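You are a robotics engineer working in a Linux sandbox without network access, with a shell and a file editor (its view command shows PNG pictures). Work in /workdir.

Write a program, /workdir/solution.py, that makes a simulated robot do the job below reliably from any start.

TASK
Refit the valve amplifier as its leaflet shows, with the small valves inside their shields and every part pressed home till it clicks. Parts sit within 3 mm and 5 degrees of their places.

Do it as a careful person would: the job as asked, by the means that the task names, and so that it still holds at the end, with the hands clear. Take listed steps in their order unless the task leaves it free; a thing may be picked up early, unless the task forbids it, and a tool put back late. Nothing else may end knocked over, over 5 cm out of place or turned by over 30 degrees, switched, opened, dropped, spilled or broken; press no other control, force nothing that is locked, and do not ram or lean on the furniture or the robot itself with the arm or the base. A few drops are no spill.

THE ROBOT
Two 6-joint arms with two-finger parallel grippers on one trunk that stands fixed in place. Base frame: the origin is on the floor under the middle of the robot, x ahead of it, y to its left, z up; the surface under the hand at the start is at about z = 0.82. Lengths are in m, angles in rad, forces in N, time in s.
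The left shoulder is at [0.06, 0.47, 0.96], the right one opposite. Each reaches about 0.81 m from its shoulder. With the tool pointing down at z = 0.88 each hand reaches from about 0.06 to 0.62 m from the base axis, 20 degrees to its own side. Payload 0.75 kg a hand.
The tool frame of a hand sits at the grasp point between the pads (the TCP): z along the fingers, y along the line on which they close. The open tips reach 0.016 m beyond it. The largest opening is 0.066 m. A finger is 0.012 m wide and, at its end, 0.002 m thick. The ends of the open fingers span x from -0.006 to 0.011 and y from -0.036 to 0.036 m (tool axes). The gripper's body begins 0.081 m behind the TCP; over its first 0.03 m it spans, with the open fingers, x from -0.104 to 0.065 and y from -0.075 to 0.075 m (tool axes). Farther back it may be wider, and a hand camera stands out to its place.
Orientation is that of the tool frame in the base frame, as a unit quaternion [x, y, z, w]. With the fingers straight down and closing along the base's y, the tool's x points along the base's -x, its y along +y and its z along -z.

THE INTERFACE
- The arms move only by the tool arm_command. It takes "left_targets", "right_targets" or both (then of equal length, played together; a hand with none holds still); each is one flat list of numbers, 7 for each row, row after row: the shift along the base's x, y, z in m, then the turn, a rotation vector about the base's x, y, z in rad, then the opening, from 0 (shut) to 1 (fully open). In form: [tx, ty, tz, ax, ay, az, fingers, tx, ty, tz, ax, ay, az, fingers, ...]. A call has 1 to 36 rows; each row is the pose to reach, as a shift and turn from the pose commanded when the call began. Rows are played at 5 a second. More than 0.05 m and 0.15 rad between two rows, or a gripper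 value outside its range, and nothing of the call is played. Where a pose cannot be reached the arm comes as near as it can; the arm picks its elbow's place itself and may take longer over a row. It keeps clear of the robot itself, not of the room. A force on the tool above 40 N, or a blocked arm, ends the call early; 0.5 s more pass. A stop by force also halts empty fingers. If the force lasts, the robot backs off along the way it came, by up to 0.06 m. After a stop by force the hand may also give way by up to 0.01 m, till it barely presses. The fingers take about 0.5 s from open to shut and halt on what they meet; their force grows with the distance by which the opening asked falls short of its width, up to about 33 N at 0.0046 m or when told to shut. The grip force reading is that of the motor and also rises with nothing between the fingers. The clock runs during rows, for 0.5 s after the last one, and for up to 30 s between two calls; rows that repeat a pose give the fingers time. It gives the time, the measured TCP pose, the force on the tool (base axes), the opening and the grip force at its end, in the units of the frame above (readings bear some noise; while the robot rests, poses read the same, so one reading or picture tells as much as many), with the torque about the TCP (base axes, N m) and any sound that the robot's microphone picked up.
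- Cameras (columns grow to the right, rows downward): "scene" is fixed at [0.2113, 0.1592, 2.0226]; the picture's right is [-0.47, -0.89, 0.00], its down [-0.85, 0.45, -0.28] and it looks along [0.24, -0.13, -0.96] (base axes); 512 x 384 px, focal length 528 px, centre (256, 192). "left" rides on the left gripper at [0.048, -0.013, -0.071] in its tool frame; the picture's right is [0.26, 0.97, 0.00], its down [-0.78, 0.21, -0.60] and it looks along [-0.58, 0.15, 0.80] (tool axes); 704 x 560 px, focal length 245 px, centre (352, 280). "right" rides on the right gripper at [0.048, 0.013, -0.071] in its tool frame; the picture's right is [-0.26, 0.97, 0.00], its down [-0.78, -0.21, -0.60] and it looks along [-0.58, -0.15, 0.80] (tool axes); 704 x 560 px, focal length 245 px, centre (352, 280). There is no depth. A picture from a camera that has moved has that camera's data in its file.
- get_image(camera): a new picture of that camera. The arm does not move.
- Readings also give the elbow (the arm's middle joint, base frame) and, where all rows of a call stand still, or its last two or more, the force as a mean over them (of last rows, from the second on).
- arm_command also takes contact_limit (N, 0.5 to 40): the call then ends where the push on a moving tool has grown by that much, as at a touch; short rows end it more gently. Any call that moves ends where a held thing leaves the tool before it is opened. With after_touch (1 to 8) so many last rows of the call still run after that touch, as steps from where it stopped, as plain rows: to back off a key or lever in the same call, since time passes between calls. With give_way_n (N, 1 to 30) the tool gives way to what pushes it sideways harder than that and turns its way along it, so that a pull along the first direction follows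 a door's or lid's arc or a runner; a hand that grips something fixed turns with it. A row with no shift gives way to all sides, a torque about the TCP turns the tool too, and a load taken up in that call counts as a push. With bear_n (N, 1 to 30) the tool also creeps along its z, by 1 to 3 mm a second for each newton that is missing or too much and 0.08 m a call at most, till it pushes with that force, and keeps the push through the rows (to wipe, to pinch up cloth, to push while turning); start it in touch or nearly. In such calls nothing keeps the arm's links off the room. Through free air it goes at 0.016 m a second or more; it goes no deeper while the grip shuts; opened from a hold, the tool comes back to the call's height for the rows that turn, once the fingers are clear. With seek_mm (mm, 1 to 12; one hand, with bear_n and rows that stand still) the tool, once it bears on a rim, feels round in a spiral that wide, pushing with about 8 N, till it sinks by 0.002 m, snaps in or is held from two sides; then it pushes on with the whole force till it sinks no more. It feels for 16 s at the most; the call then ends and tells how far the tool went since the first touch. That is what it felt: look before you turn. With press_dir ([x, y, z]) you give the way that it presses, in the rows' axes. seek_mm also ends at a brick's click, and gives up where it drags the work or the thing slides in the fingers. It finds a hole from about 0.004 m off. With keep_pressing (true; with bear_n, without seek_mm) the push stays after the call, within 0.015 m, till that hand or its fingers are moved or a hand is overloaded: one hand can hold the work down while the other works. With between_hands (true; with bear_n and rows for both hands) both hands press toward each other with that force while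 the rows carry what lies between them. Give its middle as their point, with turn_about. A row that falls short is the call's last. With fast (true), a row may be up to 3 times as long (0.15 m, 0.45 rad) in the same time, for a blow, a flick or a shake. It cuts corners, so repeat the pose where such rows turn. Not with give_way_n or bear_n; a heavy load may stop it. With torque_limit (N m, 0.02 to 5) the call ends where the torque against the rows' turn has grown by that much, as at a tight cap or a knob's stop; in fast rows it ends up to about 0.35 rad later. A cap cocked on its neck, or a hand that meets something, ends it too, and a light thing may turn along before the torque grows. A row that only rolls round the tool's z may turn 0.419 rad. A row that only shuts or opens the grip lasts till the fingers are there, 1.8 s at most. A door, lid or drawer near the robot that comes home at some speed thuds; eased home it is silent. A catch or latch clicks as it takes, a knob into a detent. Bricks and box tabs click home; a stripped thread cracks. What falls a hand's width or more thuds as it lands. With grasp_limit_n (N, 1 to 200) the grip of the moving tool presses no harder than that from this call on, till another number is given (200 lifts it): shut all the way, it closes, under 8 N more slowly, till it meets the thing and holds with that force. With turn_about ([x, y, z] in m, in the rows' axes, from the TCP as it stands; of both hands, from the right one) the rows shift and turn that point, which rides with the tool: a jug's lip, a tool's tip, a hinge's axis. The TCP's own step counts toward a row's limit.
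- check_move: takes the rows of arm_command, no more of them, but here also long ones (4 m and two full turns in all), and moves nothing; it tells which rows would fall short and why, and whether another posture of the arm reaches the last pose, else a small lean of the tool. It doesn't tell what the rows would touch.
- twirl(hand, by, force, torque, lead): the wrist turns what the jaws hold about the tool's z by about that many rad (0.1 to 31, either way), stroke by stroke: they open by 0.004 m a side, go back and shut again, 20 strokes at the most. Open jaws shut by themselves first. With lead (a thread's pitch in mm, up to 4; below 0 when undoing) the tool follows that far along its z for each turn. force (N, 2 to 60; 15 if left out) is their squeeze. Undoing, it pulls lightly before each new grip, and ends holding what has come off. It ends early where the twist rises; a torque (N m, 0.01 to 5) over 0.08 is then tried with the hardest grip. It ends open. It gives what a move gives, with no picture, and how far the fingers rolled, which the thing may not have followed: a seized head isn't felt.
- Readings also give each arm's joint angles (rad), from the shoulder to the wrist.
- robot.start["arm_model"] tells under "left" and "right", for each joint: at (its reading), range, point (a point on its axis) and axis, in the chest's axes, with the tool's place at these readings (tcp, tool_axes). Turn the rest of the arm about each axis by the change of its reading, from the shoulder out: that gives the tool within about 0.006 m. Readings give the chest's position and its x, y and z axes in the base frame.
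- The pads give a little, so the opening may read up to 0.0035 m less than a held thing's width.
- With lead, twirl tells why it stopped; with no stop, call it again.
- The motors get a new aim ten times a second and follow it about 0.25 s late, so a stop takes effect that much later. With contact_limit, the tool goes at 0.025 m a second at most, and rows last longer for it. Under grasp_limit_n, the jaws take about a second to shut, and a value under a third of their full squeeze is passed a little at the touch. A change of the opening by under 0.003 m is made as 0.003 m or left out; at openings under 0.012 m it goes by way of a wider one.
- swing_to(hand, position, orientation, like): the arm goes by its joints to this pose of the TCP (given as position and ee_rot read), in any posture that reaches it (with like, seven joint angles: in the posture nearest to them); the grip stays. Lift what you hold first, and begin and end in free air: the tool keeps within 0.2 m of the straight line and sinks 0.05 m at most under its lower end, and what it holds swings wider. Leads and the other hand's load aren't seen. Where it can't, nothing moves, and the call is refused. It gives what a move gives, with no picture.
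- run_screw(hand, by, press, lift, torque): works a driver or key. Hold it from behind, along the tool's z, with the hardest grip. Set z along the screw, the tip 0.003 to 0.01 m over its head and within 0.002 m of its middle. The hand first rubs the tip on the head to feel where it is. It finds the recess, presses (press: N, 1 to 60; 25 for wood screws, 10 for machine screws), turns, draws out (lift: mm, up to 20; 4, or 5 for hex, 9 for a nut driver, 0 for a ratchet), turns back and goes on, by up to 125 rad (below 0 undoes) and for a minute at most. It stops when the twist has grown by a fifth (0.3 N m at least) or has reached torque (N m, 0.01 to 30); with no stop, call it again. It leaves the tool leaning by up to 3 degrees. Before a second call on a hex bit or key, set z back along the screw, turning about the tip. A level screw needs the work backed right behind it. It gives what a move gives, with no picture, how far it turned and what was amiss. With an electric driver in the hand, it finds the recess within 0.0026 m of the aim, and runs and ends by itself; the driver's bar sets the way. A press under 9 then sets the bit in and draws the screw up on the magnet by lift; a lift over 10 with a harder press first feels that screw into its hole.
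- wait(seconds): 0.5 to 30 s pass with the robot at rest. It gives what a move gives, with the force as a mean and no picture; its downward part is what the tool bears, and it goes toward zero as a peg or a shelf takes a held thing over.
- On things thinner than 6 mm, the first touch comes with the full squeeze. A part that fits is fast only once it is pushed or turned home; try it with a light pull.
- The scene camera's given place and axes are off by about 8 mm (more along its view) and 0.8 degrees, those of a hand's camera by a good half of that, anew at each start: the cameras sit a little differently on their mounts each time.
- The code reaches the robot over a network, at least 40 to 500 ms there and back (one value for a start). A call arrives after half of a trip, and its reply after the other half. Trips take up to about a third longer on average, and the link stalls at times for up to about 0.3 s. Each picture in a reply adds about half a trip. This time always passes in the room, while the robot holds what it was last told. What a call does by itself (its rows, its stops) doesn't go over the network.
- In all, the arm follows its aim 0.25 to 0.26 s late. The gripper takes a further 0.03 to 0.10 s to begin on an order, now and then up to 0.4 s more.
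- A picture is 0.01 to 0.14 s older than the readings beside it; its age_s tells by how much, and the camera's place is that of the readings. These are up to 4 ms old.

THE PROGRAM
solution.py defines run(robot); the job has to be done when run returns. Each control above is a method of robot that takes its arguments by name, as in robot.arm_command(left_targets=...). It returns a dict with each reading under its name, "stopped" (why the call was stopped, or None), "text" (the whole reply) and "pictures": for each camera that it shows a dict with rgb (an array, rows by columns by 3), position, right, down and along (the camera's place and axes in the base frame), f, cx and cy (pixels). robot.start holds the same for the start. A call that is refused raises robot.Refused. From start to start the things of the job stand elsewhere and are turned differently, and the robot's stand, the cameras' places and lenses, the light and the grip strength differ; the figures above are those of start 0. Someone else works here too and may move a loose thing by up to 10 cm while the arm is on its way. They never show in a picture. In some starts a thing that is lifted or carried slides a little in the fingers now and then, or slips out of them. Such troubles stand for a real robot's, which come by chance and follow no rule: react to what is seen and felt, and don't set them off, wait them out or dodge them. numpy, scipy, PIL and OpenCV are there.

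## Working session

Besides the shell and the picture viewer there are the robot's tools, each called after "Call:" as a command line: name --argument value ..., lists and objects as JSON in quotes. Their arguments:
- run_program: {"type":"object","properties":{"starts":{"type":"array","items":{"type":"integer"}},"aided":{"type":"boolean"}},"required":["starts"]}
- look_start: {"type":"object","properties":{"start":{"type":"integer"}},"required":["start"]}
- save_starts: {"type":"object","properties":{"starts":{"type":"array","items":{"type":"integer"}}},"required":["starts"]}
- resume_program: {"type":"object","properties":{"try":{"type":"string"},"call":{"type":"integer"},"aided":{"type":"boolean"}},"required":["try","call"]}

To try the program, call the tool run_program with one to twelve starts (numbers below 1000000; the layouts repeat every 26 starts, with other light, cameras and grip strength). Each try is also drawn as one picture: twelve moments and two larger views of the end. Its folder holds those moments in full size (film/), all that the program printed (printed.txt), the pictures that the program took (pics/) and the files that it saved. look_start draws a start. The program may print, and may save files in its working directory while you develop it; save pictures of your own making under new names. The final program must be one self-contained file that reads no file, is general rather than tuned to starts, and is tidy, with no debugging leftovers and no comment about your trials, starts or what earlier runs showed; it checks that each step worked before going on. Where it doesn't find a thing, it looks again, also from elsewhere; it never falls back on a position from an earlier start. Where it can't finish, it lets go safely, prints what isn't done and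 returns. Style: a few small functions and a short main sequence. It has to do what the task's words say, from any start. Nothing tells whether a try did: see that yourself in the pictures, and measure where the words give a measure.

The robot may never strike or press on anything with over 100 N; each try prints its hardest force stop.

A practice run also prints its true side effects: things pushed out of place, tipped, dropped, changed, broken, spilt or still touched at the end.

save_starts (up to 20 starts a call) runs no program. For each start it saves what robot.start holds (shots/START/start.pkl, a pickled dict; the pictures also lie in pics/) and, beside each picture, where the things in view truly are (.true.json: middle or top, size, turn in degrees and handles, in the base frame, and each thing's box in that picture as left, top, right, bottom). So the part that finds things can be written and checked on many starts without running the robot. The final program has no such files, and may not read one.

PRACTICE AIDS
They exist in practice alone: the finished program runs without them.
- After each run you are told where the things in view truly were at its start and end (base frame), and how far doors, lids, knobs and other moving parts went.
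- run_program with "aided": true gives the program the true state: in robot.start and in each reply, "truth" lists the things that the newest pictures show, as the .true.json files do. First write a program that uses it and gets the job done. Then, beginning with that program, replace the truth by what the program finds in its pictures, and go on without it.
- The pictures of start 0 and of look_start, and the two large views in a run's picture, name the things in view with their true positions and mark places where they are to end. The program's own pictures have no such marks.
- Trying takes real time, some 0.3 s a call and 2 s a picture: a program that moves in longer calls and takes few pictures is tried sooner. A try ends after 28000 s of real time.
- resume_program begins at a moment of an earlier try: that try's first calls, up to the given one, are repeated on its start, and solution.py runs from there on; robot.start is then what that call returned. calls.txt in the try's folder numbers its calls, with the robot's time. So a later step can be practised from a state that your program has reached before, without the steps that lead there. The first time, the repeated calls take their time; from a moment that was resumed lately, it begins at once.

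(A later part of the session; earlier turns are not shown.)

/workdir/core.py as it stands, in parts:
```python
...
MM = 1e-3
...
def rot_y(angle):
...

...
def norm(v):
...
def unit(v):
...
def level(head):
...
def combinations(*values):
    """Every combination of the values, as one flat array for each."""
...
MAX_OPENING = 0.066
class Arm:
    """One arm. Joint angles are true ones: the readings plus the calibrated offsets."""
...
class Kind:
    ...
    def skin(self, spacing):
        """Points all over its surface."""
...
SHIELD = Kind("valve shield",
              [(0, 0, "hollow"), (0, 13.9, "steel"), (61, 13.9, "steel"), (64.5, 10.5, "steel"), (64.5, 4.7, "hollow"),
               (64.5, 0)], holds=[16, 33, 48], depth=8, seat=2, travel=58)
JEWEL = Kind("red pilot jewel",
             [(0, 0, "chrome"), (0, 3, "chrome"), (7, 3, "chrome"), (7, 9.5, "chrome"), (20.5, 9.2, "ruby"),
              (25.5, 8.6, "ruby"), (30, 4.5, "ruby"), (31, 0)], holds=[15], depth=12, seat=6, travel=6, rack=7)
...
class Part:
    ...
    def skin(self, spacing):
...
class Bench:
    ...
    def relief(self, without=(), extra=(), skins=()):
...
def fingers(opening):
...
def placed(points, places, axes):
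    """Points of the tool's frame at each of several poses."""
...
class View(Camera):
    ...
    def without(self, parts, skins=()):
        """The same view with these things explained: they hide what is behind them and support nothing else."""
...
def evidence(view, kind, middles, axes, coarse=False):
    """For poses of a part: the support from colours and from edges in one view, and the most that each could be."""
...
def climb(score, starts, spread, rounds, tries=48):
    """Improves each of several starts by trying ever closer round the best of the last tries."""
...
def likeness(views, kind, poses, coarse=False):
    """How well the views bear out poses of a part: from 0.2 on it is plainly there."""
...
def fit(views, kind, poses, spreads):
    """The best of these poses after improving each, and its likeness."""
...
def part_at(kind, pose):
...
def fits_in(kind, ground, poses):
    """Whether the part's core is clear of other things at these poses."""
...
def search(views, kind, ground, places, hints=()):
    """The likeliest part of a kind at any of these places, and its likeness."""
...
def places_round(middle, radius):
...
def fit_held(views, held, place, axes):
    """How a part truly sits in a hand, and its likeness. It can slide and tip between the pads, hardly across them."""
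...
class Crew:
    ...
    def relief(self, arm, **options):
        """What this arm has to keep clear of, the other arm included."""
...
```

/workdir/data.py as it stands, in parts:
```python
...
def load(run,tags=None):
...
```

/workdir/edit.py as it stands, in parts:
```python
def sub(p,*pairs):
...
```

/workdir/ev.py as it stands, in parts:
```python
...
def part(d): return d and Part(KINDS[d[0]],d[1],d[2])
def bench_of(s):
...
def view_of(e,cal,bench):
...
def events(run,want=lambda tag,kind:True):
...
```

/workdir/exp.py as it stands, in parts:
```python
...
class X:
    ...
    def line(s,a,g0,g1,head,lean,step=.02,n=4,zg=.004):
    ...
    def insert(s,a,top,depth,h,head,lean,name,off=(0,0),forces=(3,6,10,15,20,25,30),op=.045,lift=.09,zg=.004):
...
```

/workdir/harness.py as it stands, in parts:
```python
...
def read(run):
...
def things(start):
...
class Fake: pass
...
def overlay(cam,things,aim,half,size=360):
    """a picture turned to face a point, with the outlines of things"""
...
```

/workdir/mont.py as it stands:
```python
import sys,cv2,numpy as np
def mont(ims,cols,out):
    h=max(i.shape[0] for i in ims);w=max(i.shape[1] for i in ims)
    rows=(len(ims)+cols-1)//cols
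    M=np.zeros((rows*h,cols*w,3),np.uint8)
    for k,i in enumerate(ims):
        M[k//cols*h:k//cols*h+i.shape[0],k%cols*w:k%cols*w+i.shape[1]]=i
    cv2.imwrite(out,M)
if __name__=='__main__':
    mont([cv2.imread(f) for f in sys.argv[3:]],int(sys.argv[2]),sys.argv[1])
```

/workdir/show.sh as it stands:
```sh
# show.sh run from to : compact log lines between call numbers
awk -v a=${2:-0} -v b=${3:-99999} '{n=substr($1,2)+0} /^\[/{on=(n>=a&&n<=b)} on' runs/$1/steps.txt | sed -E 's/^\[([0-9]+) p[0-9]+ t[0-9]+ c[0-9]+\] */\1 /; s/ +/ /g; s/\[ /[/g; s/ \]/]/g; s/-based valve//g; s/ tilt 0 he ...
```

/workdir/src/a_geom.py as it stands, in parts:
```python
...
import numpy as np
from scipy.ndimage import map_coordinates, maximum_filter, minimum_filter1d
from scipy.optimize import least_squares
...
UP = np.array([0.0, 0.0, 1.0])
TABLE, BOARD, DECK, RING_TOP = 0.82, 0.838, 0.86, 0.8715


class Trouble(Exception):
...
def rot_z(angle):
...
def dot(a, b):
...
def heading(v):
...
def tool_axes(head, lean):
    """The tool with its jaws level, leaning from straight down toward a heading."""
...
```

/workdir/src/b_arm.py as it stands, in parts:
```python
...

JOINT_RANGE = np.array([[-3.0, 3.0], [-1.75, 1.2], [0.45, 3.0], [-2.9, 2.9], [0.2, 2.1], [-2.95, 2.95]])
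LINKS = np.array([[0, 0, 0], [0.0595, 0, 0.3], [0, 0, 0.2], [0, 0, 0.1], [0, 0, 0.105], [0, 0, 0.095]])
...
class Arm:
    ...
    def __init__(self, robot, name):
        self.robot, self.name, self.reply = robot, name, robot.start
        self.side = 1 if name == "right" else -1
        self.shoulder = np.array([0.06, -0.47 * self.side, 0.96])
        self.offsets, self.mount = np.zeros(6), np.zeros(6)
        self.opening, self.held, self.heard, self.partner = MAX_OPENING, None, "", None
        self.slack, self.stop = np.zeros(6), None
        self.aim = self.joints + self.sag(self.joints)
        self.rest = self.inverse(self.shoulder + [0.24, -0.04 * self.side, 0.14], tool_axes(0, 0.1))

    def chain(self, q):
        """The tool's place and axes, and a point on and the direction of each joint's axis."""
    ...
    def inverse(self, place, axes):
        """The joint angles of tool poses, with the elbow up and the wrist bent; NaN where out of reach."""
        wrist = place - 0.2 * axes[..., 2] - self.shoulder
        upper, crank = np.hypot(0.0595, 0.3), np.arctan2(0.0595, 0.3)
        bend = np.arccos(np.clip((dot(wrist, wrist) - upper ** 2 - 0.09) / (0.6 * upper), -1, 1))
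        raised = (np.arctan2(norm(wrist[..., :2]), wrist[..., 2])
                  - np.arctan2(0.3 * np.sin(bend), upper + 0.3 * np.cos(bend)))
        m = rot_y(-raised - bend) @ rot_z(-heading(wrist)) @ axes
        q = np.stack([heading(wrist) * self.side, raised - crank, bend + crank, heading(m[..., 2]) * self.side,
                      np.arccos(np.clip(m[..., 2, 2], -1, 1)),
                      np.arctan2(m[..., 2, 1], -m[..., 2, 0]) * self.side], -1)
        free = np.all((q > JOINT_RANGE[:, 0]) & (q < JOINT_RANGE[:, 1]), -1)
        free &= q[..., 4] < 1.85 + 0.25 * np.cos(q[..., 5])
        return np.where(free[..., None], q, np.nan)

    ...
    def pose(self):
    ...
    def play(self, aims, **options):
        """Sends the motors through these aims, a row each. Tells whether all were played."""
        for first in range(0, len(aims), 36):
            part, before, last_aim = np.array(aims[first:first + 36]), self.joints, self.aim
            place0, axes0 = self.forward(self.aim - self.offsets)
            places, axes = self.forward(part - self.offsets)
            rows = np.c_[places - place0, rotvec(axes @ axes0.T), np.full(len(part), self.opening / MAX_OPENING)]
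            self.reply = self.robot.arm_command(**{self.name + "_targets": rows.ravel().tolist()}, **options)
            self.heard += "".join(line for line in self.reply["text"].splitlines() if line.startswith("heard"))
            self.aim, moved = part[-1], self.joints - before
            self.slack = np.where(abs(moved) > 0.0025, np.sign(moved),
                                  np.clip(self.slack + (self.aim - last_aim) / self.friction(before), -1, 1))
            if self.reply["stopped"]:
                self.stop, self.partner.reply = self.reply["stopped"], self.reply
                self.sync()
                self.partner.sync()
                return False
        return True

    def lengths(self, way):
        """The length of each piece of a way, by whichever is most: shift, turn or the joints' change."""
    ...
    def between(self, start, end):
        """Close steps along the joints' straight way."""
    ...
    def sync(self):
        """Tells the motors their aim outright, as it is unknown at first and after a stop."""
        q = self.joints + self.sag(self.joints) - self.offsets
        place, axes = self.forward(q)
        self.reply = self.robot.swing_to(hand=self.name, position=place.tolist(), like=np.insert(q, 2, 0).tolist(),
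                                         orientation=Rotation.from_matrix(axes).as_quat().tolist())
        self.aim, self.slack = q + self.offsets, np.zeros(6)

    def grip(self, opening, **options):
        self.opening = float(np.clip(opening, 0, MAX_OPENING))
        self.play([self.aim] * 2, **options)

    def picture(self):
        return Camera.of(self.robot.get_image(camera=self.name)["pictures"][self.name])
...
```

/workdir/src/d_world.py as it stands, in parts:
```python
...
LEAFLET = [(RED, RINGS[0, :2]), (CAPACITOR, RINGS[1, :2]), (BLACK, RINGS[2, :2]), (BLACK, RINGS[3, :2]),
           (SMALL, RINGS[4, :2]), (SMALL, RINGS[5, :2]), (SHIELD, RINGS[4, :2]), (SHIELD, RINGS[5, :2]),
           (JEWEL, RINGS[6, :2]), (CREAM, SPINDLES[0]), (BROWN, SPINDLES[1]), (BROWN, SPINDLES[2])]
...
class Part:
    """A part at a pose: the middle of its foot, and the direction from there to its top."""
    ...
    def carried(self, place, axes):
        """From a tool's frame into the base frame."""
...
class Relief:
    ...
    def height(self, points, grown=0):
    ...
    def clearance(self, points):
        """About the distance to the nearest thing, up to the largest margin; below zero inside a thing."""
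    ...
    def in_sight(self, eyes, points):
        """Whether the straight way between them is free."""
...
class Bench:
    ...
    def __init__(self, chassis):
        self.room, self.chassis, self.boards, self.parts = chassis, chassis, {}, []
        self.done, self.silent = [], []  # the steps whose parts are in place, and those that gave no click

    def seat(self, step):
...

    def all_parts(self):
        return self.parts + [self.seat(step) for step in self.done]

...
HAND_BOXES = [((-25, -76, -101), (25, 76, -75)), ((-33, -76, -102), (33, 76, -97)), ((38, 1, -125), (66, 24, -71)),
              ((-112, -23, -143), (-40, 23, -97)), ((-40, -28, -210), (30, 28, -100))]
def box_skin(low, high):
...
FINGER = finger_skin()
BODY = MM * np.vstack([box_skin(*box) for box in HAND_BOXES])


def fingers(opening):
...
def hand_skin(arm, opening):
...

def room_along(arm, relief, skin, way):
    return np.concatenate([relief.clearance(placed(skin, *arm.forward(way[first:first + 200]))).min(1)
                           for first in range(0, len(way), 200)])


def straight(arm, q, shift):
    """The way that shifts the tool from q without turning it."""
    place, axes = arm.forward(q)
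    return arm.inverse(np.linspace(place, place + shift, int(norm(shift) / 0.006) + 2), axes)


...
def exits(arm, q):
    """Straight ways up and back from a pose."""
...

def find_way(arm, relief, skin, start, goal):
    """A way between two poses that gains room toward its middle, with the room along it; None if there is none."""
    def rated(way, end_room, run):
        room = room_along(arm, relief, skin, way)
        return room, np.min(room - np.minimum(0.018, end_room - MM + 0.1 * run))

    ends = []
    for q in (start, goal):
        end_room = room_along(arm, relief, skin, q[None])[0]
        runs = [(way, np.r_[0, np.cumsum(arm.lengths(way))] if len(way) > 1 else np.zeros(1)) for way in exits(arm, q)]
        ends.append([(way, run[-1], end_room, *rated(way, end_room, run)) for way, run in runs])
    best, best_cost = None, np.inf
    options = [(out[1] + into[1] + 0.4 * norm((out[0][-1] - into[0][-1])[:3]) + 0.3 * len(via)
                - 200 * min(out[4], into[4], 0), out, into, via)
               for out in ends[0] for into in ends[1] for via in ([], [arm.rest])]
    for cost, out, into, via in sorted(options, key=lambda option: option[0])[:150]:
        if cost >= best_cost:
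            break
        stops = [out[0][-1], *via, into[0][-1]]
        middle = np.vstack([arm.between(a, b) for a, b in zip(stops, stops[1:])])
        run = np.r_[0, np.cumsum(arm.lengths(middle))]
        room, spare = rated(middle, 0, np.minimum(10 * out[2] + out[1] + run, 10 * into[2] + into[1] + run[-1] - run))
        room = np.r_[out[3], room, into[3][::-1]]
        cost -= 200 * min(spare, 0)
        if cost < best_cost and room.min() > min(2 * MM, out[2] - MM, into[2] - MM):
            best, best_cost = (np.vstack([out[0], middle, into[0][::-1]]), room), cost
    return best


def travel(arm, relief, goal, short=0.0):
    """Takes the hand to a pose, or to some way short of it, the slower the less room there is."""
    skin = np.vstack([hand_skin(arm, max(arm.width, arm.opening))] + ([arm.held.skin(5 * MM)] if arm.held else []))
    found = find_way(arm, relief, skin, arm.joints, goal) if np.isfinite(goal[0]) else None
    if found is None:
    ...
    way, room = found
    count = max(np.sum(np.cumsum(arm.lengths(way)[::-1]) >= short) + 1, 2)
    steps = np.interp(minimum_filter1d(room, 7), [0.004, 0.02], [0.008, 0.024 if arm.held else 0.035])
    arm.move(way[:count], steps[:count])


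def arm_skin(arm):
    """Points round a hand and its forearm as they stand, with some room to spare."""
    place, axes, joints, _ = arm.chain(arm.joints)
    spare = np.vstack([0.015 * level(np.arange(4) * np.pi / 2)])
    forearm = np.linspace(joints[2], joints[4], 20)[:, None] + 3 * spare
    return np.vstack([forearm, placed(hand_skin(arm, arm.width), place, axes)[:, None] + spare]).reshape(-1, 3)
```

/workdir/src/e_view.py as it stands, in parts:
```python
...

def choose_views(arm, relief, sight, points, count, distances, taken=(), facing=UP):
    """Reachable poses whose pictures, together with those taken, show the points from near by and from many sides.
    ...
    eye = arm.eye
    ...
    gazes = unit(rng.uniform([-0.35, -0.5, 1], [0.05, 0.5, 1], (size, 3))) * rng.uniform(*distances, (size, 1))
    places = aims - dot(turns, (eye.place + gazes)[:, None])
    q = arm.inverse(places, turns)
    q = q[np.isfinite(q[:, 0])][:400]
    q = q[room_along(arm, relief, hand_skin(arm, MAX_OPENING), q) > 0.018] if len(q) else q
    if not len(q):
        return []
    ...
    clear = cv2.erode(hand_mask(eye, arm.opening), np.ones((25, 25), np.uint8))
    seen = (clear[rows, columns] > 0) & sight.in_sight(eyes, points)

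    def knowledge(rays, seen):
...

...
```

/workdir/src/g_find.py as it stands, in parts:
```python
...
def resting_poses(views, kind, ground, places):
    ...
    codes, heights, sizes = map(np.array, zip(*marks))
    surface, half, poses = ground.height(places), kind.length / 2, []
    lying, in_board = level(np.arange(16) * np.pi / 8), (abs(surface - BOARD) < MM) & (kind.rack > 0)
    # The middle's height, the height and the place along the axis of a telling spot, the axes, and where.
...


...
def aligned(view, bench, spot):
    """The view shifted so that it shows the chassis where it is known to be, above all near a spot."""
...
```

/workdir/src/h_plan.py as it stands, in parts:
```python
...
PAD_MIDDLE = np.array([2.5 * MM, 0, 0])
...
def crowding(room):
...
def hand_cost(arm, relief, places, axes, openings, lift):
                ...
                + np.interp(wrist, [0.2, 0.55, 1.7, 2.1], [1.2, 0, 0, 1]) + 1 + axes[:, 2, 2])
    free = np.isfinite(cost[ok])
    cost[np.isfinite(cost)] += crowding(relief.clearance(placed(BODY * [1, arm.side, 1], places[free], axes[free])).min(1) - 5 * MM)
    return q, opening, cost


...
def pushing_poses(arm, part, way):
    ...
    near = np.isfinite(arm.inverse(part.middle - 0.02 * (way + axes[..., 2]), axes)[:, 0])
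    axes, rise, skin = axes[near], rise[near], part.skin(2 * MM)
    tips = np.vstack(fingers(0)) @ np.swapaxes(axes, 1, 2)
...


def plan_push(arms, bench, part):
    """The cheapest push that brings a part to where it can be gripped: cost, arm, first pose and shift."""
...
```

```bash
cd /workdir && bash show.sh 018_start6 0 90 330 | grep boards; python t.py 018_start6 451 456 right | cut -c1-130; bash show.sh 018_start1 0 100 420 | head -12;  python mont.py v/m.png 1 runs/018_start6/ov_450_look.jpg runs/018_start6/ov_473_look.jpg; grep -n "" runs/018_start1/steps.txt | grep -i "shield" | sed -n 1,14p | cut -c1-190
```

```text
74 boards {'left': array([-12.2, 276.5, 0.]), 'right': array([20.7, -279.4, 0.])}
451 arm_c right 2 [ 537.2 -440.7  894.1] [-0.14  0.46  1.57  0.56  1.1  -1.56] [ 5.7 -0.4 -2.4] 0.0 [] 
452 arm_c right 10 [ 510.4 -337.3  838.3] [-0.04  0.56  1.81  1.12  0.97 -1.71] [ 1.6 -0.6  1.8] 0.0 [] 
453 arm_c right 10 [ 522.3 -362.5  836.9] [-0.09  0.59  1.75  1.08  1.02 -1.7 ] [-6.4  1.   1.7] 0.0 [] 
454 arm_c right 20 [ 307.3 -512.3 1102.7] [-0.15 -0.43  1.85 -0.02  1.59 -0.21] [-1.  -1.5 -3. ] 0.0 [] 
455 arm_c right 2 [ 307.3 -512.5 1103.7] [-0.15 -0.43  1.85 -0.02  1.59 -0.21] [ 0.4 -0.7 -0.8] 66.0 [] 
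456 arm_c right 11 [ 553.2 -449.3  928.2] [ 0.06  0.35  1.55 -0.05  0.98  0.26] [-7.4  0.7 -1.4] 66.0 [] 
39 calibrate (array([0.58, -0.01, 0.]), np.True_)
39 chassis [0.58 -0.01 0.]
41 take_stock
74 missing [('shield [120.8 -200.4 13.9] tilt 90 head -84', np.float64(0.16))]
96 boards {'left': array([-30.8, 273.3, -6.]), 'right': array([-20.4, -279.7, -1.])}
96 cap [-1.7 270.8 41.5]; black [-67.4 205.2 52.]; black [-9.9 199. 52.]; red [6.9 341.6 58.5]; small valve [-102. 283.3 10.2] tilt 90 head 59; shield [-36.6 -156.5 13.9] tilt 90 head 1; brown knob [-68.4 -319.3 27.]; brown knob [-59.2 -396.2 12.] tilt 90 head -92; cream knob [-71.8 -249.2 27.]; small valve [-51.3 348.2 38.]; jewel [7.3 -351.5 26.5]; shield [-371.3 511.3 13.9] tilt 90 head -90
96 STEP 1 red
4:[74 p33 t117 c31]  missing [('valve shield [ 120.8 -200.4   13.9] tilt 90 head -84', np.float64(0.16))]
6:[96 p43 t190 c35] blue capacitor [ -1.7 270.8  41.5]; black [-67.4 205.2  52. ]; black [ -9.9 199.   52. ]; red [  6.9 341.6  58.5]; small valve [-102.   283.3   10.2] tilt 90 head 59; val
55:[344 p95 t764 c77] STEP 7 valve shield
56:[356 p101 t789 c81]  TROUBLE fit_part the valve shield is not where it was
59:[406 p123 t888 c99]  missing [('valve shield [  49.  -572.    13.9] tilt 90 head -90', np.float64(0.09))]
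61:[428 p133 t949 c102] valve shield [ -36.7 -156.3   13.9] tilt 90 head 0; brown knob [ -68.4 -318.9   27. ]; brown knob [ -59.2 -396.2   12. ] tilt 90 head -92; cream knob [ -71.8 -249.2  
62:[428 p133 t949 c102] STEP 7 valve shield
63:[441 p139 t981 c106]  TROUBLE fit_part the valve shield is not where it was
66:[495 p161 t1070 c124]  missing [('valve shield [-368.3  415.3   32.2] tilt 180 head 0', np.float64(0.08))]
68:[521 p171 t1150 c128] valve shield [ -36.9 -156.4   13.9] tilt 90 head 1; brown knob [ -68.7 -319.1   27. ]; brown knob [ -59.2 -396.6   12. ] tilt 90 head -92; cream knob [ -71.8 -249.1 
69:[521 p171 t1150 c128] STEP 7 valve shield
70:[536 p177 t1181 c132]  TROUBLE fit_part the valve shield is not where it was
77:[625 p207 t1397 c152]  missing [('valve shield [  49.1 -572.    13.9] tilt 90 head -90', np.float64(0.08))]
79:[647 p217 t1459 c155] valve shield [ -36.9 -156.6   13.9] tilt 90 head 1; brown knob [ -68.7 -319.2   27. ]; brown knob [ -59.2 -396.7   12. ] tilt 90 head -92; cream knob [ -71.7 -249.4 
```

View /workdir/v/m.png

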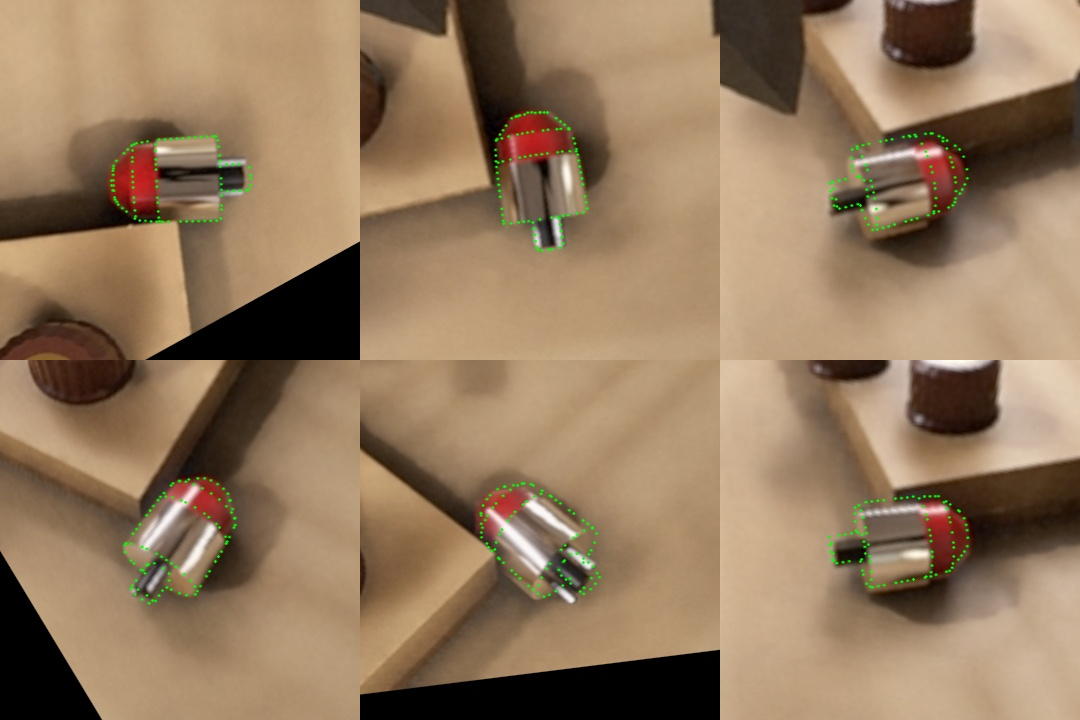

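```bash
cd /workdir && cat > t3.py <<'E'
from ev import *
L=read('018_start6')
s=[e for e in L if e['kind']=='state' and e['n']<=450][-1];b=bench_of(s);p=part(s['part'])
for n in (452,453):
  e=[e for e in L if e['n']==n and 'r' in e][0];r=Fake();r.start=e['r']
  a=Arm(r,'right');a.offsets,a.mount=s['arms']['right'][:2]
  P=placed(np.vstack(fingers(0)),*a.pose);sk=p.skin(2*MM)
  d=norm(P[:,None]-sk);i=np.unravel_index(d.argmin(),d.shape)
  print(a.pose[0]*1000,a.pose[1][:,2],p.middle*1000,d.min()*1000,P[i[0]]*1000,P[P[:,2].argmin()]*1000)
print(b.boards)
E
python t3.py
```

```text
[ 512.42 -342.57  843.61] [ 0.18  0.76 -0.62] [ 544.71 -402.4   829.5 ] 19.968506869296878 [ 515.27 -395.34  845.66] [ 511.73 -335.3   826.58]
[ 523.83 -367.89  842.35] [ 0.18  0.76 -0.62] [ 544.71 -402.4   829.5 ] 8.448791073219764 [ 521.47 -405.2   834.42] [ 523.12 -360.59  825.34]
{'left': array([0.57, 0.27, 0.  ]), 'right': array([ 0.6 , -0.29,  0.  ])}
```

```bash
cd /workdir && cat > t3.py <<'E'
from ev import *
L=read('018_start1');cal=[e for e in L if e['kind']=='cal'][-1]['cal']
s=[e for e in L if e['kind']=='state' and e['n']<=96][-1];b=bench_of(s)
pics=[e for e in L if e['kind']=='get_image' and 41<e['n']<=96]
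V=[view_of(e,cal,b) for e in pics]
g=np.r_[b.room[:2]+[.124,-.199],.8339,level(np.radians(-84))]
pose,sc=fit(V,SHIELD,g[None],[.003,.003,0,.1,.1,0]);print((pose[:3]-[*b.room[:2],.82])*1000,sc)
ims=[]
for e,v in zip(pics,V):
    ev=evidence(v,SHIELD,pose[None,:3],unit(pose[None,3:]))[:,0]
    if ev[3]>25: print(e['n'],norm(v.place-pose[:3]).round(2),(ev[0]/ev[2]).round(2),(ev[1]/ev[3]).round(2),ev[3].round());ims.append(overlay(v,[part_at(SHIELD,pose)],pose[:3],.06))
from mont import mont
mont(ims[-8:],4,'v/m.png')
print([t for t in things(1) if 'shield' in t['name']])
E
python t3.py
```

```text
[ 124.36 -198.25   13.9 ] 0.1976368484495391
60 0.39 0.16 0.13 53.0
62 0.36 0.22 0.1 51.0
64 0.24 0.21 0.22 113.0
68 0.37 0.12 0.16 57.0
70 0.35 0.09 0.09 68.0
72 0.3 0.13 0.16 92.0
88 0.51 0.11 0.2 26.0
94 0.18 -0.07 0.16 249.0
96 0.21 0.35 0.22 180.0
[{'name': 'valve shield', 'centre': [0.707, -0.203, 0.834], 'size': [0.028, 0.028, 0.065], 'yaw': 180.0, 'tilt': 90, 'foot_top_z': [0.816, 0.851], 'box': [342, 368, 376, 386]}, {'name': 'valve shield', 'centre': [0.545, -0.162, 0.834], 'size': [0.028, 0.028, 0.065], 'yaw': 91.0, 'tilt': 90, 'foot_top_z': [0.814, 0.854], 'box': [352, 296, 376, 336]}]
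```

View /workdir/v/m.png

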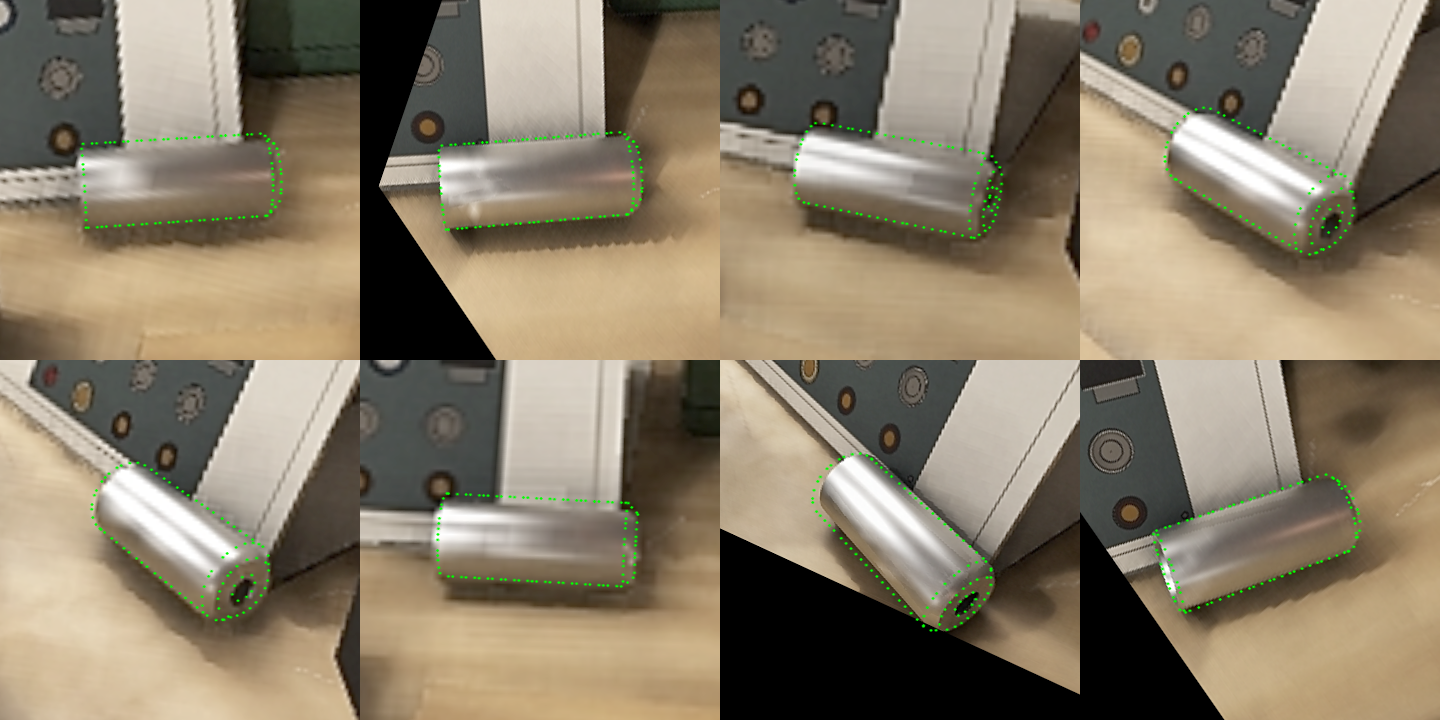

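```bash
cd /workdir && cat > t3.py <<'E'
from ev import *
L=read('018_start5');cal=[e for e in L if e['kind']=='cal'][-1]['cal']
s=[e for e in L if e['kind']=='state' and e['n']<=617][-1];b=bench_of(s);b.parts=b.parts[:-1]
pics=[e for e in L if e['kind']=='get_image' and 515<e['n']<=595]
print({(tuple(t['centre']),t['tilt'],t['yaw']) for e in pics for t in e['r']['truth'] if 'jewel' in t['name']})
V=[view_of(e,cal,b) for e in pics]
g=[np.r_[b.room[:2]+[-.066,.135],.8695,level(a)] for a in range(6)]
pose,sc=fit(V,JEWEL,np.array(g),[.003,.003,0.002,.3,.3,0]);print((pose[:3]-[*b.room[:2],.82])*1000,pose[3:],sc)
ims=[]
for e,v in zip(pics,V):
    ev=evidence(v,JEWEL,pose[None,:3],unit(pose[None,3:]))[:,0]
    if ev[3]>25: print(e['n'],norm(v.place-pose[:3]).round(2),(ev[0]/ev[2]).round(2),(ev[1]/ev[3]).round(2),ev[3].round());ims.append(overlay(v,[part_at(JEWEL,pose)],pose[:3],.04,240))
from mont import mont
mont(ims[-4:],4,'v/m.png')
g=b.relief();print(fits_in(JEWEL,g,pose[None]))
p,sc=search(V,JEWEL,g,places_round(pose,.03));print(p.pose,sc)
E
python t3.py
```

```text
{((0.514, 0.13, 0.871), 90, 12.0)}
[-66.94 135.34  49.85] [-0.26  1.4   0.  ] 0.2691983099354319
518 0.36 0.42 0.2 40.0
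520 0.22 0.22 0.17 98.0
524 0.17 0.28 0.28 170.0
530 0.4 0.32 0.2 32.0
532 0.26 0.4 0.24 74.0
554 0.33 0.15 0.18 42.0
581 0.21 0.12 0.17 120.0
[ True]
[ 0.51  0.13  0.87 -0.18  0.98  0.  ] 0.27204988853565665
```

View /workdir/v/m.png

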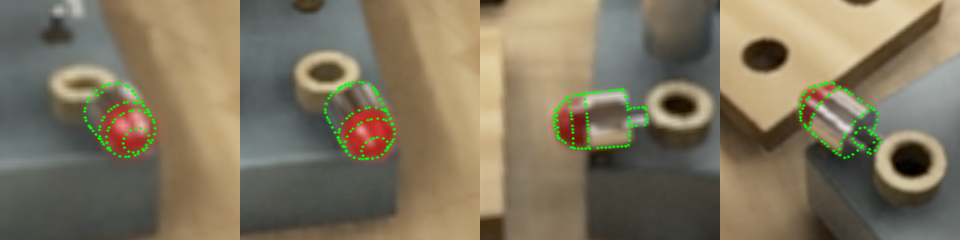

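```bash
cd /workdir && cp -r src v/src_018 && cat edit.py && cat > e1.py <<'E'
from edit import sub
sub('src/a_geom.py',
('''TABLE, BOARD, DECK, RING_TOP = 0.82, 0.838, 0.86, 0.8715
''','''TABLE, BOARD, DECK, RING_TOP = 0.82, 0.838, 0.86, 0.8715
CHANCE = np.random.default_rng(0)  # varies views and grips, so that a second attempt differs from the first
'''))
sub('src/b_arm.py',
('[-1.75, 1.2], [0.45, 3.0]','[-1.0, 1.2], [0.45, 2.5]'),
('''        self.slack, self.stop = np.zeros(6), None
''','''        self.slack, self.stop, self.popped = np.zeros(6), None, False
'''),
('''        free &= q[..., 4] < 1.85 + 0.25 * np.cos(q[..., 5])
''','''        free &= (q[..., 4] < 1.85 + 0.25 * np.cos(q[..., 5])) & (place[..., 0] > 0.22) & (wrist[..., 0] > 0.08)
'''),
('''            self.heard += "".join(line for line in self.reply["text"].splitlines() if line.startswith("heard"))
''','''            heard = "".join(line for line in self.reply["text"].splitlines() if line.startswith("heard"))
            self.heard, self.popped = self.heard + heard, self.popped or "pop" in heard
'''),
('''            if self.reply["stopped"]:
                self.stop, self.partner.reply = self.reply["stopped"], self.reply
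''','''            astray = "out of reach" in self.reply["text"] or abs(self.aim - self.joints).max() > 0.3
            if self.reply["stopped"] or astray:
                self.stop, self.partner.reply = self.reply["stopped"] or "short of its aim", self.reply
'''),
(('        self.reply = self.robot.swing_to(','    def grip('),
'''        try:
            self.reply = self.robot.swing_to(hand=self.name, position=place.tolist(), like=np.insert(q, 2, 0).tolist(),
                                             orientation=Rotation.from_matrix(axes).as_quat().tolist())
            self.aim = q + self.offsets
        except self.robot.Refused:
            self.aim = self.joints
        self.slack = np.zeros(6)

'''))
sub('src/d_world.py',
('''        self.done, self.silent = [], []  # the steps whose parts are in place, and those that gave no click
''','''        self.done, self.silent = [], set()  # the steps whose parts are in place, and those that gave no click
        self.misses = []  # where a closer look showed no part
'''),
('''    def all_parts(self):
''','''    def uncovered(self):
        """The steps done whose parts have no other part over them."""
        return sorted({tuple(LEAFLET[step][1]): step for step in sorted(self.done)}.values())

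    def all_parts(self):
'''),
('''BODY = MM * np.vstack([box_skin(*box) for box in HAND_BOXES])
''','''BODY = MM * np.vstack([box_skin(*box) for box in HAND_BOXES])
FOREARM = 0.04 * np.vstack([level(np.arange(4) * np.pi / 2), -UP])  # round each point of its middle line
'''),
(('def room_along(','def straight('),
'''def with_forearm(arm, skin, way):
    """Points of the tool's frame, and others round the forearm, at each posture of a way."""
    places, axes, joints, _ = arm.chain(way)
    forearm = np.linspace(joints[:, 4], joints[:, 2], 16, axis=1)[:, 2:, None] + FOREARM
    return np.concatenate([placed(skin, places, axes), forearm.reshape(len(way), 14 * len(FOREARM), 3)], 1)


def room_along(arm, relief, skin, way):
    """How clear each of these points is at each posture."""
    return np.concatenate([relief.clearance(with_forearm(arm, skin, part))
                           for part in np.array_split(way, len(way) // 200 + 1)])


'''),
(('def find_way(','def travel('),
'''def find_way(arm, relief, skin, start, goal):
    """A way between two poses that gains room toward its middle, with the room along it; None if there is none."""
    at_ends = room_along(arm, relief, skin, np.array([start, goal]))
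    floors = np.minimum(at_ends, at_ends.min(1, keepdims=True).clip(2 * MM)) - MM

    def rated(way, before, after):
        """For a piece of the way with so much before and after it: its length, its room, and what that lacks."""
        run = np.r_[0, np.cumsum(arm.lengths(way))] if len(way) > 1 else np.zeros(1)
        room, from_ends = room_along(arm, relief, skin, way), np.array([before + run, after + run[-1] - run])
        wanted = np.min(floors[:, None] + 0.1 * from_ends[..., None], 0).clip(max=0.018)
        blocked = np.any(room < floors.min(0).clip(max=2 * MM))
        return way, run[-1], room.min(1), np.inf if blocked else max(np.max(wanted - room), 0)

    outs = [rated(way, 0, np.inf) for way in exits(arm, start)]
    intos = [rated(way[::-1], np.inf, 0) for way in exits(arm, goal)]
    options = [(out[1] + into[1] + 0.4 * norm((out[0][-1] - into[0][0])[:3]) + 0.3 * len(via)
                + 200 * max(out[3], into[3]), out, into, via)
               for out in outs for into in intos for via in ([], [arm.rest])]
    best, best_cost = None, np.inf
    for cost, out, into, via in sorted(options, key=lambda option: option[0])[:150]:
        if cost >= best_cost:
            break
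        stops = [out[0][-1], *via, into[0][0]]
        middle, _, room, lack = rated(np.vstack([arm.between(a, b) for a, b in zip(stops, stops[1:])]), out[1], into[1])
        if cost + 200 * lack < best_cost:
            best, best_cost = (np.vstack([out[0], middle, into[0]]), np.r_[out[2], room, into[2]]), cost + 200 * lack
    return best


'''),
(('def arm_skin(','@@END'),
'''def arm_skin(arm):
    """Points round a hand and its forearm as they stand, with some room to spare."""
    points = with_forearm(arm, hand_skin(arm, arm.width), arm.joints[None])[0]
    points[-14 * len(FOREARM):] += 0.04 * UP
    return (points[:, None] + 0.015 * level(np.arange(4) * np.pi / 2)).reshape(-1, 3)
'''))
E
tail -c 300 src/d_world.py; cat build.py
```

```text
def sub(p,*pairs):
    p='/workdir/'+p;s=open(p).read()
    for a,b in pairs:
        if isinstance(a,tuple):
            i=s.index(a[0]);j=s.index(a[1],i) if a[1] else len(s);s=s[:i]+b+s[j:]
        else:
            assert s.count(a)==1,(p,a,s.count(a));s=s.replace(a,b)
    open(p,'w').write(s)
   place, axes, joints, _ = arm.chain(arm.joints)
    spare = np.vstack([0.015 * level(np.arange(4) * np.pi / 2)])
    forearm = np.linspace(joints[2], joints[4], 20)[:, None] + 3 * spare
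    return np.vstack([forearm, placed(hand_skin(arm, arm.width), place, axes)[:, None] + spare]).reshape(-1, 3)
import glob,sys
def source(upto='z'):
    return ''.join(open(f).read() for f in sorted(glob.glob('/workdir/src/*.py')) if f.split('/')[-1][0]<=upto)
if __name__=='__main__':
    open('/workdir/core.py','w').write(source())
```

```bash
cd /workdir && python - <<'E'
s=open('e1.py').read()
i=s.index(",\n(('def arm_skin(','@@END')")
open('e1.py','w').write(s[:i]+")\n")
E
python e1.py && cat > e2.py <<'E'
from edit import sub
sub('src/e_view.py',
(('def choose_views(','    places = aims - dot('),
'''def unobstructed(eyes, points, screen):
    """Whether the way from each eye to each point keeps clear of the points of a screen."""
    rays, others = unit(eyes - points), screen[:, None] - points
    along = np.einsum("epk,spk->esp", rays, others)
    return ~np.any((along > 0.004) & (dot(others, others) - along ** 2 < 0.006 ** 2), 1)


def choose_views(arm, relief, sight, points, count, distances, taken=(), facing=UP, screen=np.zeros((0, 3))):
    """Reachable poses whose pictures, together with those taken, show the points from near by and from many sides.
    The hand keeps clear of one relief; the other, and the screen, tell what hides the points."""
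    size, eye = 3000, arm.eye
    aims = points[CHANCE.integers(len(points), size=size)]
    turns = tool_axes(heading(aims - arm.shoulder) + CHANCE.uniform(-1.3, 1.3, size), CHANCE.uniform(-0.2, 0.85, size))
    turns = turns @ rot_z(CHANCE.uniform(-0.6, 0.6, size))
    gazes = unit(CHANCE.uniform([-0.35, -0.5, 1], [0.05, 0.5, 1], (size, 3))) * CHANCE.uniform(*distances, (size, 1))
'''),
('''    q = q[room_along(arm, relief, hand_skin(arm, MAX_OPENING), q) > 0.018] if len(q) else q
''','''    q = q[room_along(arm, relief, hand_skin(arm, MAX_OPENING), q).min(1) > 0.018]
'''),
('& sight.in_sight(eyes, points)\n','& sight.in_sight(eyes, points) & unobstructed(eyes, points, screen)\n'))
sub('src/g_find.py',
('''    surface, half, poses = ground.height(places), kind.length / 2, []
''','''    overhanging = places[ground.height(places, -2) > ground.height(places) + 0.01]
    surface = np.r_[ground.height(places), ground.height(overhanging, -2)]
    places, half, poses = np.vstack([places, overhanging]), kind.length / 2, []
'''))
sub('src/h_plan.py',
('''    free = np.isfinite(cost[ok])
    cost[np.isfinite(cost)] += crowding(relief.clearance(placed(BODY * [1, arm.side, 1], places[free], axes[free])).min(1) - 5 * MM)
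    return q, opening, cost
''','''    free = np.isfinite(cost)
    cost[free] += crowding(room_along(arm, relief, BODY * [1, arm.side, 1], q[free]).min(1) - 5 * MM)
    return q, opening, cost + CHANCE.uniform(0, 0.2, len(q))
'''),
(('    axes, rise, skin = axes[near]','def plan_push('),
'''    axes, rise, frame = axes[near], rise[near], np.array([way, np.cross(UP, way), UP])
    skin, tips = (part.skin(MM) - part.middle) @ frame.T, np.vstack(fingers(0)) @ np.swapaxes(axes, 1, 2)
    half_height = np.ptp(skin[:, 2]) / 2
    places = (np.minimum(rise * half_height, 0.008) - tips[..., 2].min(1))[:, None] * UP
    places -= (axes[..., 2] * 0.012 + axes @ PAD_MIDDLE) * [1, 1, 0]
    tips = (tips + places[:, None]) @ frame.T

    def cells(points):
        return tuple(np.rint(points[..., k] / MM + 100).astype(int).clip(0, 200) for k in (1, 2))

    back = np.ones((201, 201))
    np.minimum.at(back, cells(skin), skin[:, 0])
    gaps = minimum_filter(back, 3)[cells(tips)] - tips[..., 0]
    _, aside, above = tips[np.arange(len(tips)), gaps.argmin(1)].T
    cost = np.where((abs(aside) < 0.009) & (gaps.min(1) < 0.1), 3 * np.maximum(above / half_height, 0), np.inf)
    return part.middle + places + (gaps.min(1) - 3 * MM)[:, None] * way, axes, cost


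'''))
sub('src/a_geom.py',('maximum_filter, minimum_filter1d','maximum_filter, minimum_filter'))
sub('src/d_world.py',('minimum_filter1d(room, 7)','minimum_filter(room, 7)'))
E
python e2.py && python build.py && cat > tfit.py <<'E'
"""held fits against where the part sat once home"""
from ev import *
import re,sys
def cases(run):
    L=read(run);cal=[e for e in L if e['kind']=='cal'][-1]['cal'];txt=open(f'runs/{run}/steps.txt').read()
    picks={int(m[1]):(np.array(m[2].split(),float)*MM,np.radians(float(m[3]))) for m in re.finditer(r'\[(\d+) p.*picked .*held foot \[([^\]]*)\] ang (\S+)',txt)}
    hov={e['n']:i for i,e in enumerate(L) if e['kind']=='hover'}
    for c in events(run,lambda t,k:t=='held'):
        i=hov[c['n']];e=L[i]
        if not e['at'] or any(c['n']>n>max(k for k in picks if k<c['n']) for n in hov): continue
        foot,ang=picks[max(k for k in picks if k<c['n'])];prior=Part(c['held'].kind,foot,[np.sin(ang),0,-np.cos(ang)]);pose=None;snap=False
        for f in L[i+1:]:
            if f['kind']!='arm_command' or e['arm']+'_targets' not in f['args']: break
            snap|='snap' in f['r']['text']
            if f['args'][e['arm']+'_targets'][6]>0: break
            r=Fake();r.start=f['r'];a=Arm(r,e['arm']);a.offsets,a.mount=cal[e['arm']];pose=a.pose
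        if not snap: continue
        t=part(e['target']);b=c['bench']
        for v in c['raw']: v.place=aligned(v.without(b.parts+[prior.carried(*c['pose'])]),b,t.foot).place
        V=[v.without(b.all_parts()) for v in c['raw']]
        for v in V: v.rgb=None;v.arm=None
        yield dict(id=(run,c['n']),V=V,prior=(prior.kind.name,prior.foot,prior.axis),pose=c['pose'],end=pose,seat=t.foot,tt=c['true'])
if __name__=='__main__':
    C=[c for run in sys.argv[1:] for c in cases(run)];print(len(C));pickle.dump(C,open('v/held.pkl','wb'))
E
time python tfit.py 018_start6 018_start14 018_start24 018_start5 018_start11 018_start1; ls -la v/held.pkl; nproc
```

```text
55
-rw-r--r-- 1 agent agent 390393919 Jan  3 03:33 v/held.pkl
2
real	0m30.370s
user	0m28.322s
sys	0m1.892s
```

```bash
cd /workdir && cat > tfit2.py <<'E'
from ev import *
C=pickle.load(open('v/held.pkl','rb'))
def fh(views,held,place,axes,wt=.012,st=.05,ws=.012,ss=.002,joint=False,tries=48):
    grip=PAD_MIDDLE+held.kind.depth*UP
    def posed(slips):
        turn=rot_y(slips[:,3])
        return np.c_[grip+dot(turn,(held.middle-grip)[None,None])+slips[:,:3],dot(turn,(held.axis+slips[:,4:]*[0,1,0])[:,None])]
    def score(slips,coarse=False):
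        p=posed(slips)
        if joint: un=0.012*np.log1p(norm(slips[:,[0,2,3]]/[0.002,0.002,0.05])**2)
        else: un=ws*np.log1p(norm(slips[:,[0,2]]/ss)**2)+wt*np.log1p((slips[:,3]/st)**2)
        un+=0.01*norm(slips[:,[1,4]]/[0.0015,0.02])**2
        return likeness(views,held.kind,np.c_[place+p[:,:3]@axes.T,p[:,3:]@axes.T],coarse)-un
    along,turn=combinations([-0.008,0,0.008],[-0.25,0,0.25])
    slips,spreads=np.c_[along[:,None]*held.axis,turn,0*turn],np.array([0.003,0.0007,0.003,0.08,0.01])
    slips=np.vstack([0*spreads,climb(functools.partial(score,coarse=True),slips,spreads,4)])
    slips=climb(score,slips,0.45*spreads,6,tries)
    s=slips[[np.argmax(score(slips))]]*[1,1,1,1,0]
    return part_at(held.kind,posed(s)[0]),s[0,3]
def ev(name,f):
    E=[];T=[];t=time.time()
    for c in C:
        h,turn=f(c['V'],part(c['prior']),*c['pose']);A=c['end'][1];y=unit(A[:,1]*[1,1,0]);x=np.cross(y,UP)*np.sign(np.cross(y,UP)@A[:,2])
        E.append(np.array([x,y,UP])@(h.carried(*c['end']).foot-c['seat'])*1000);T.append(turn)
    E=np.array(E);r=norm(E[:,:2]);print(name,'mean',E.mean(0),'rms',np.sqrt((E**2).mean(0)),'worst',np.sort(r)[-5:],'turn',np.degrees(np.std(T)).round(1),f'{time.time()-t:.0f}s',flush=True)
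    return E
if __name__=='__main__':
    ev('prior',lambda V,h,p,a:(h,0))
    ev('old',lambda *a:(fit_held(*a)[0],0))
    ev('a',lambda *a:fh(*a,wt=.015,st=.02))
    ev('b',lambda *a:fh(*a,wt=.03,st=.02))
    ev('c',lambda *a:fh(*a,wt=.03,st=.02,ws=.006))
E
python tfit2.py
```

```text
prior mean [-0.48 -0.24 -0.37] rms [1.7  0.94 1.12] worst [3.74 3.82 4.22 4.66 5.03] turn 0.0 0s
old mean [ 0.52  0.03 -1.04] rms [1.28 0.81 1.49] worst [2.15 3.41 3.65 3.83 4.5 ] turn 0.0 11s
a mean [ 0.23  0.04 -1.03] rms [1.26 0.82 1.52] worst [2.47 2.87 3.4  3.73 3.74] turn 0.4 10s
b mean [ 0.18  0.05 -1.07] rms [1.18 0.8  1.58] worst [2.28 2.45 2.54 3.49 3.73] turn 0.2 10s
c mean [ 0.22  0.08 -1.12] rms [1.2  0.8  1.58] worst [2.4  2.52 3.18 3.43 3.65] turn 0.2 9s
```

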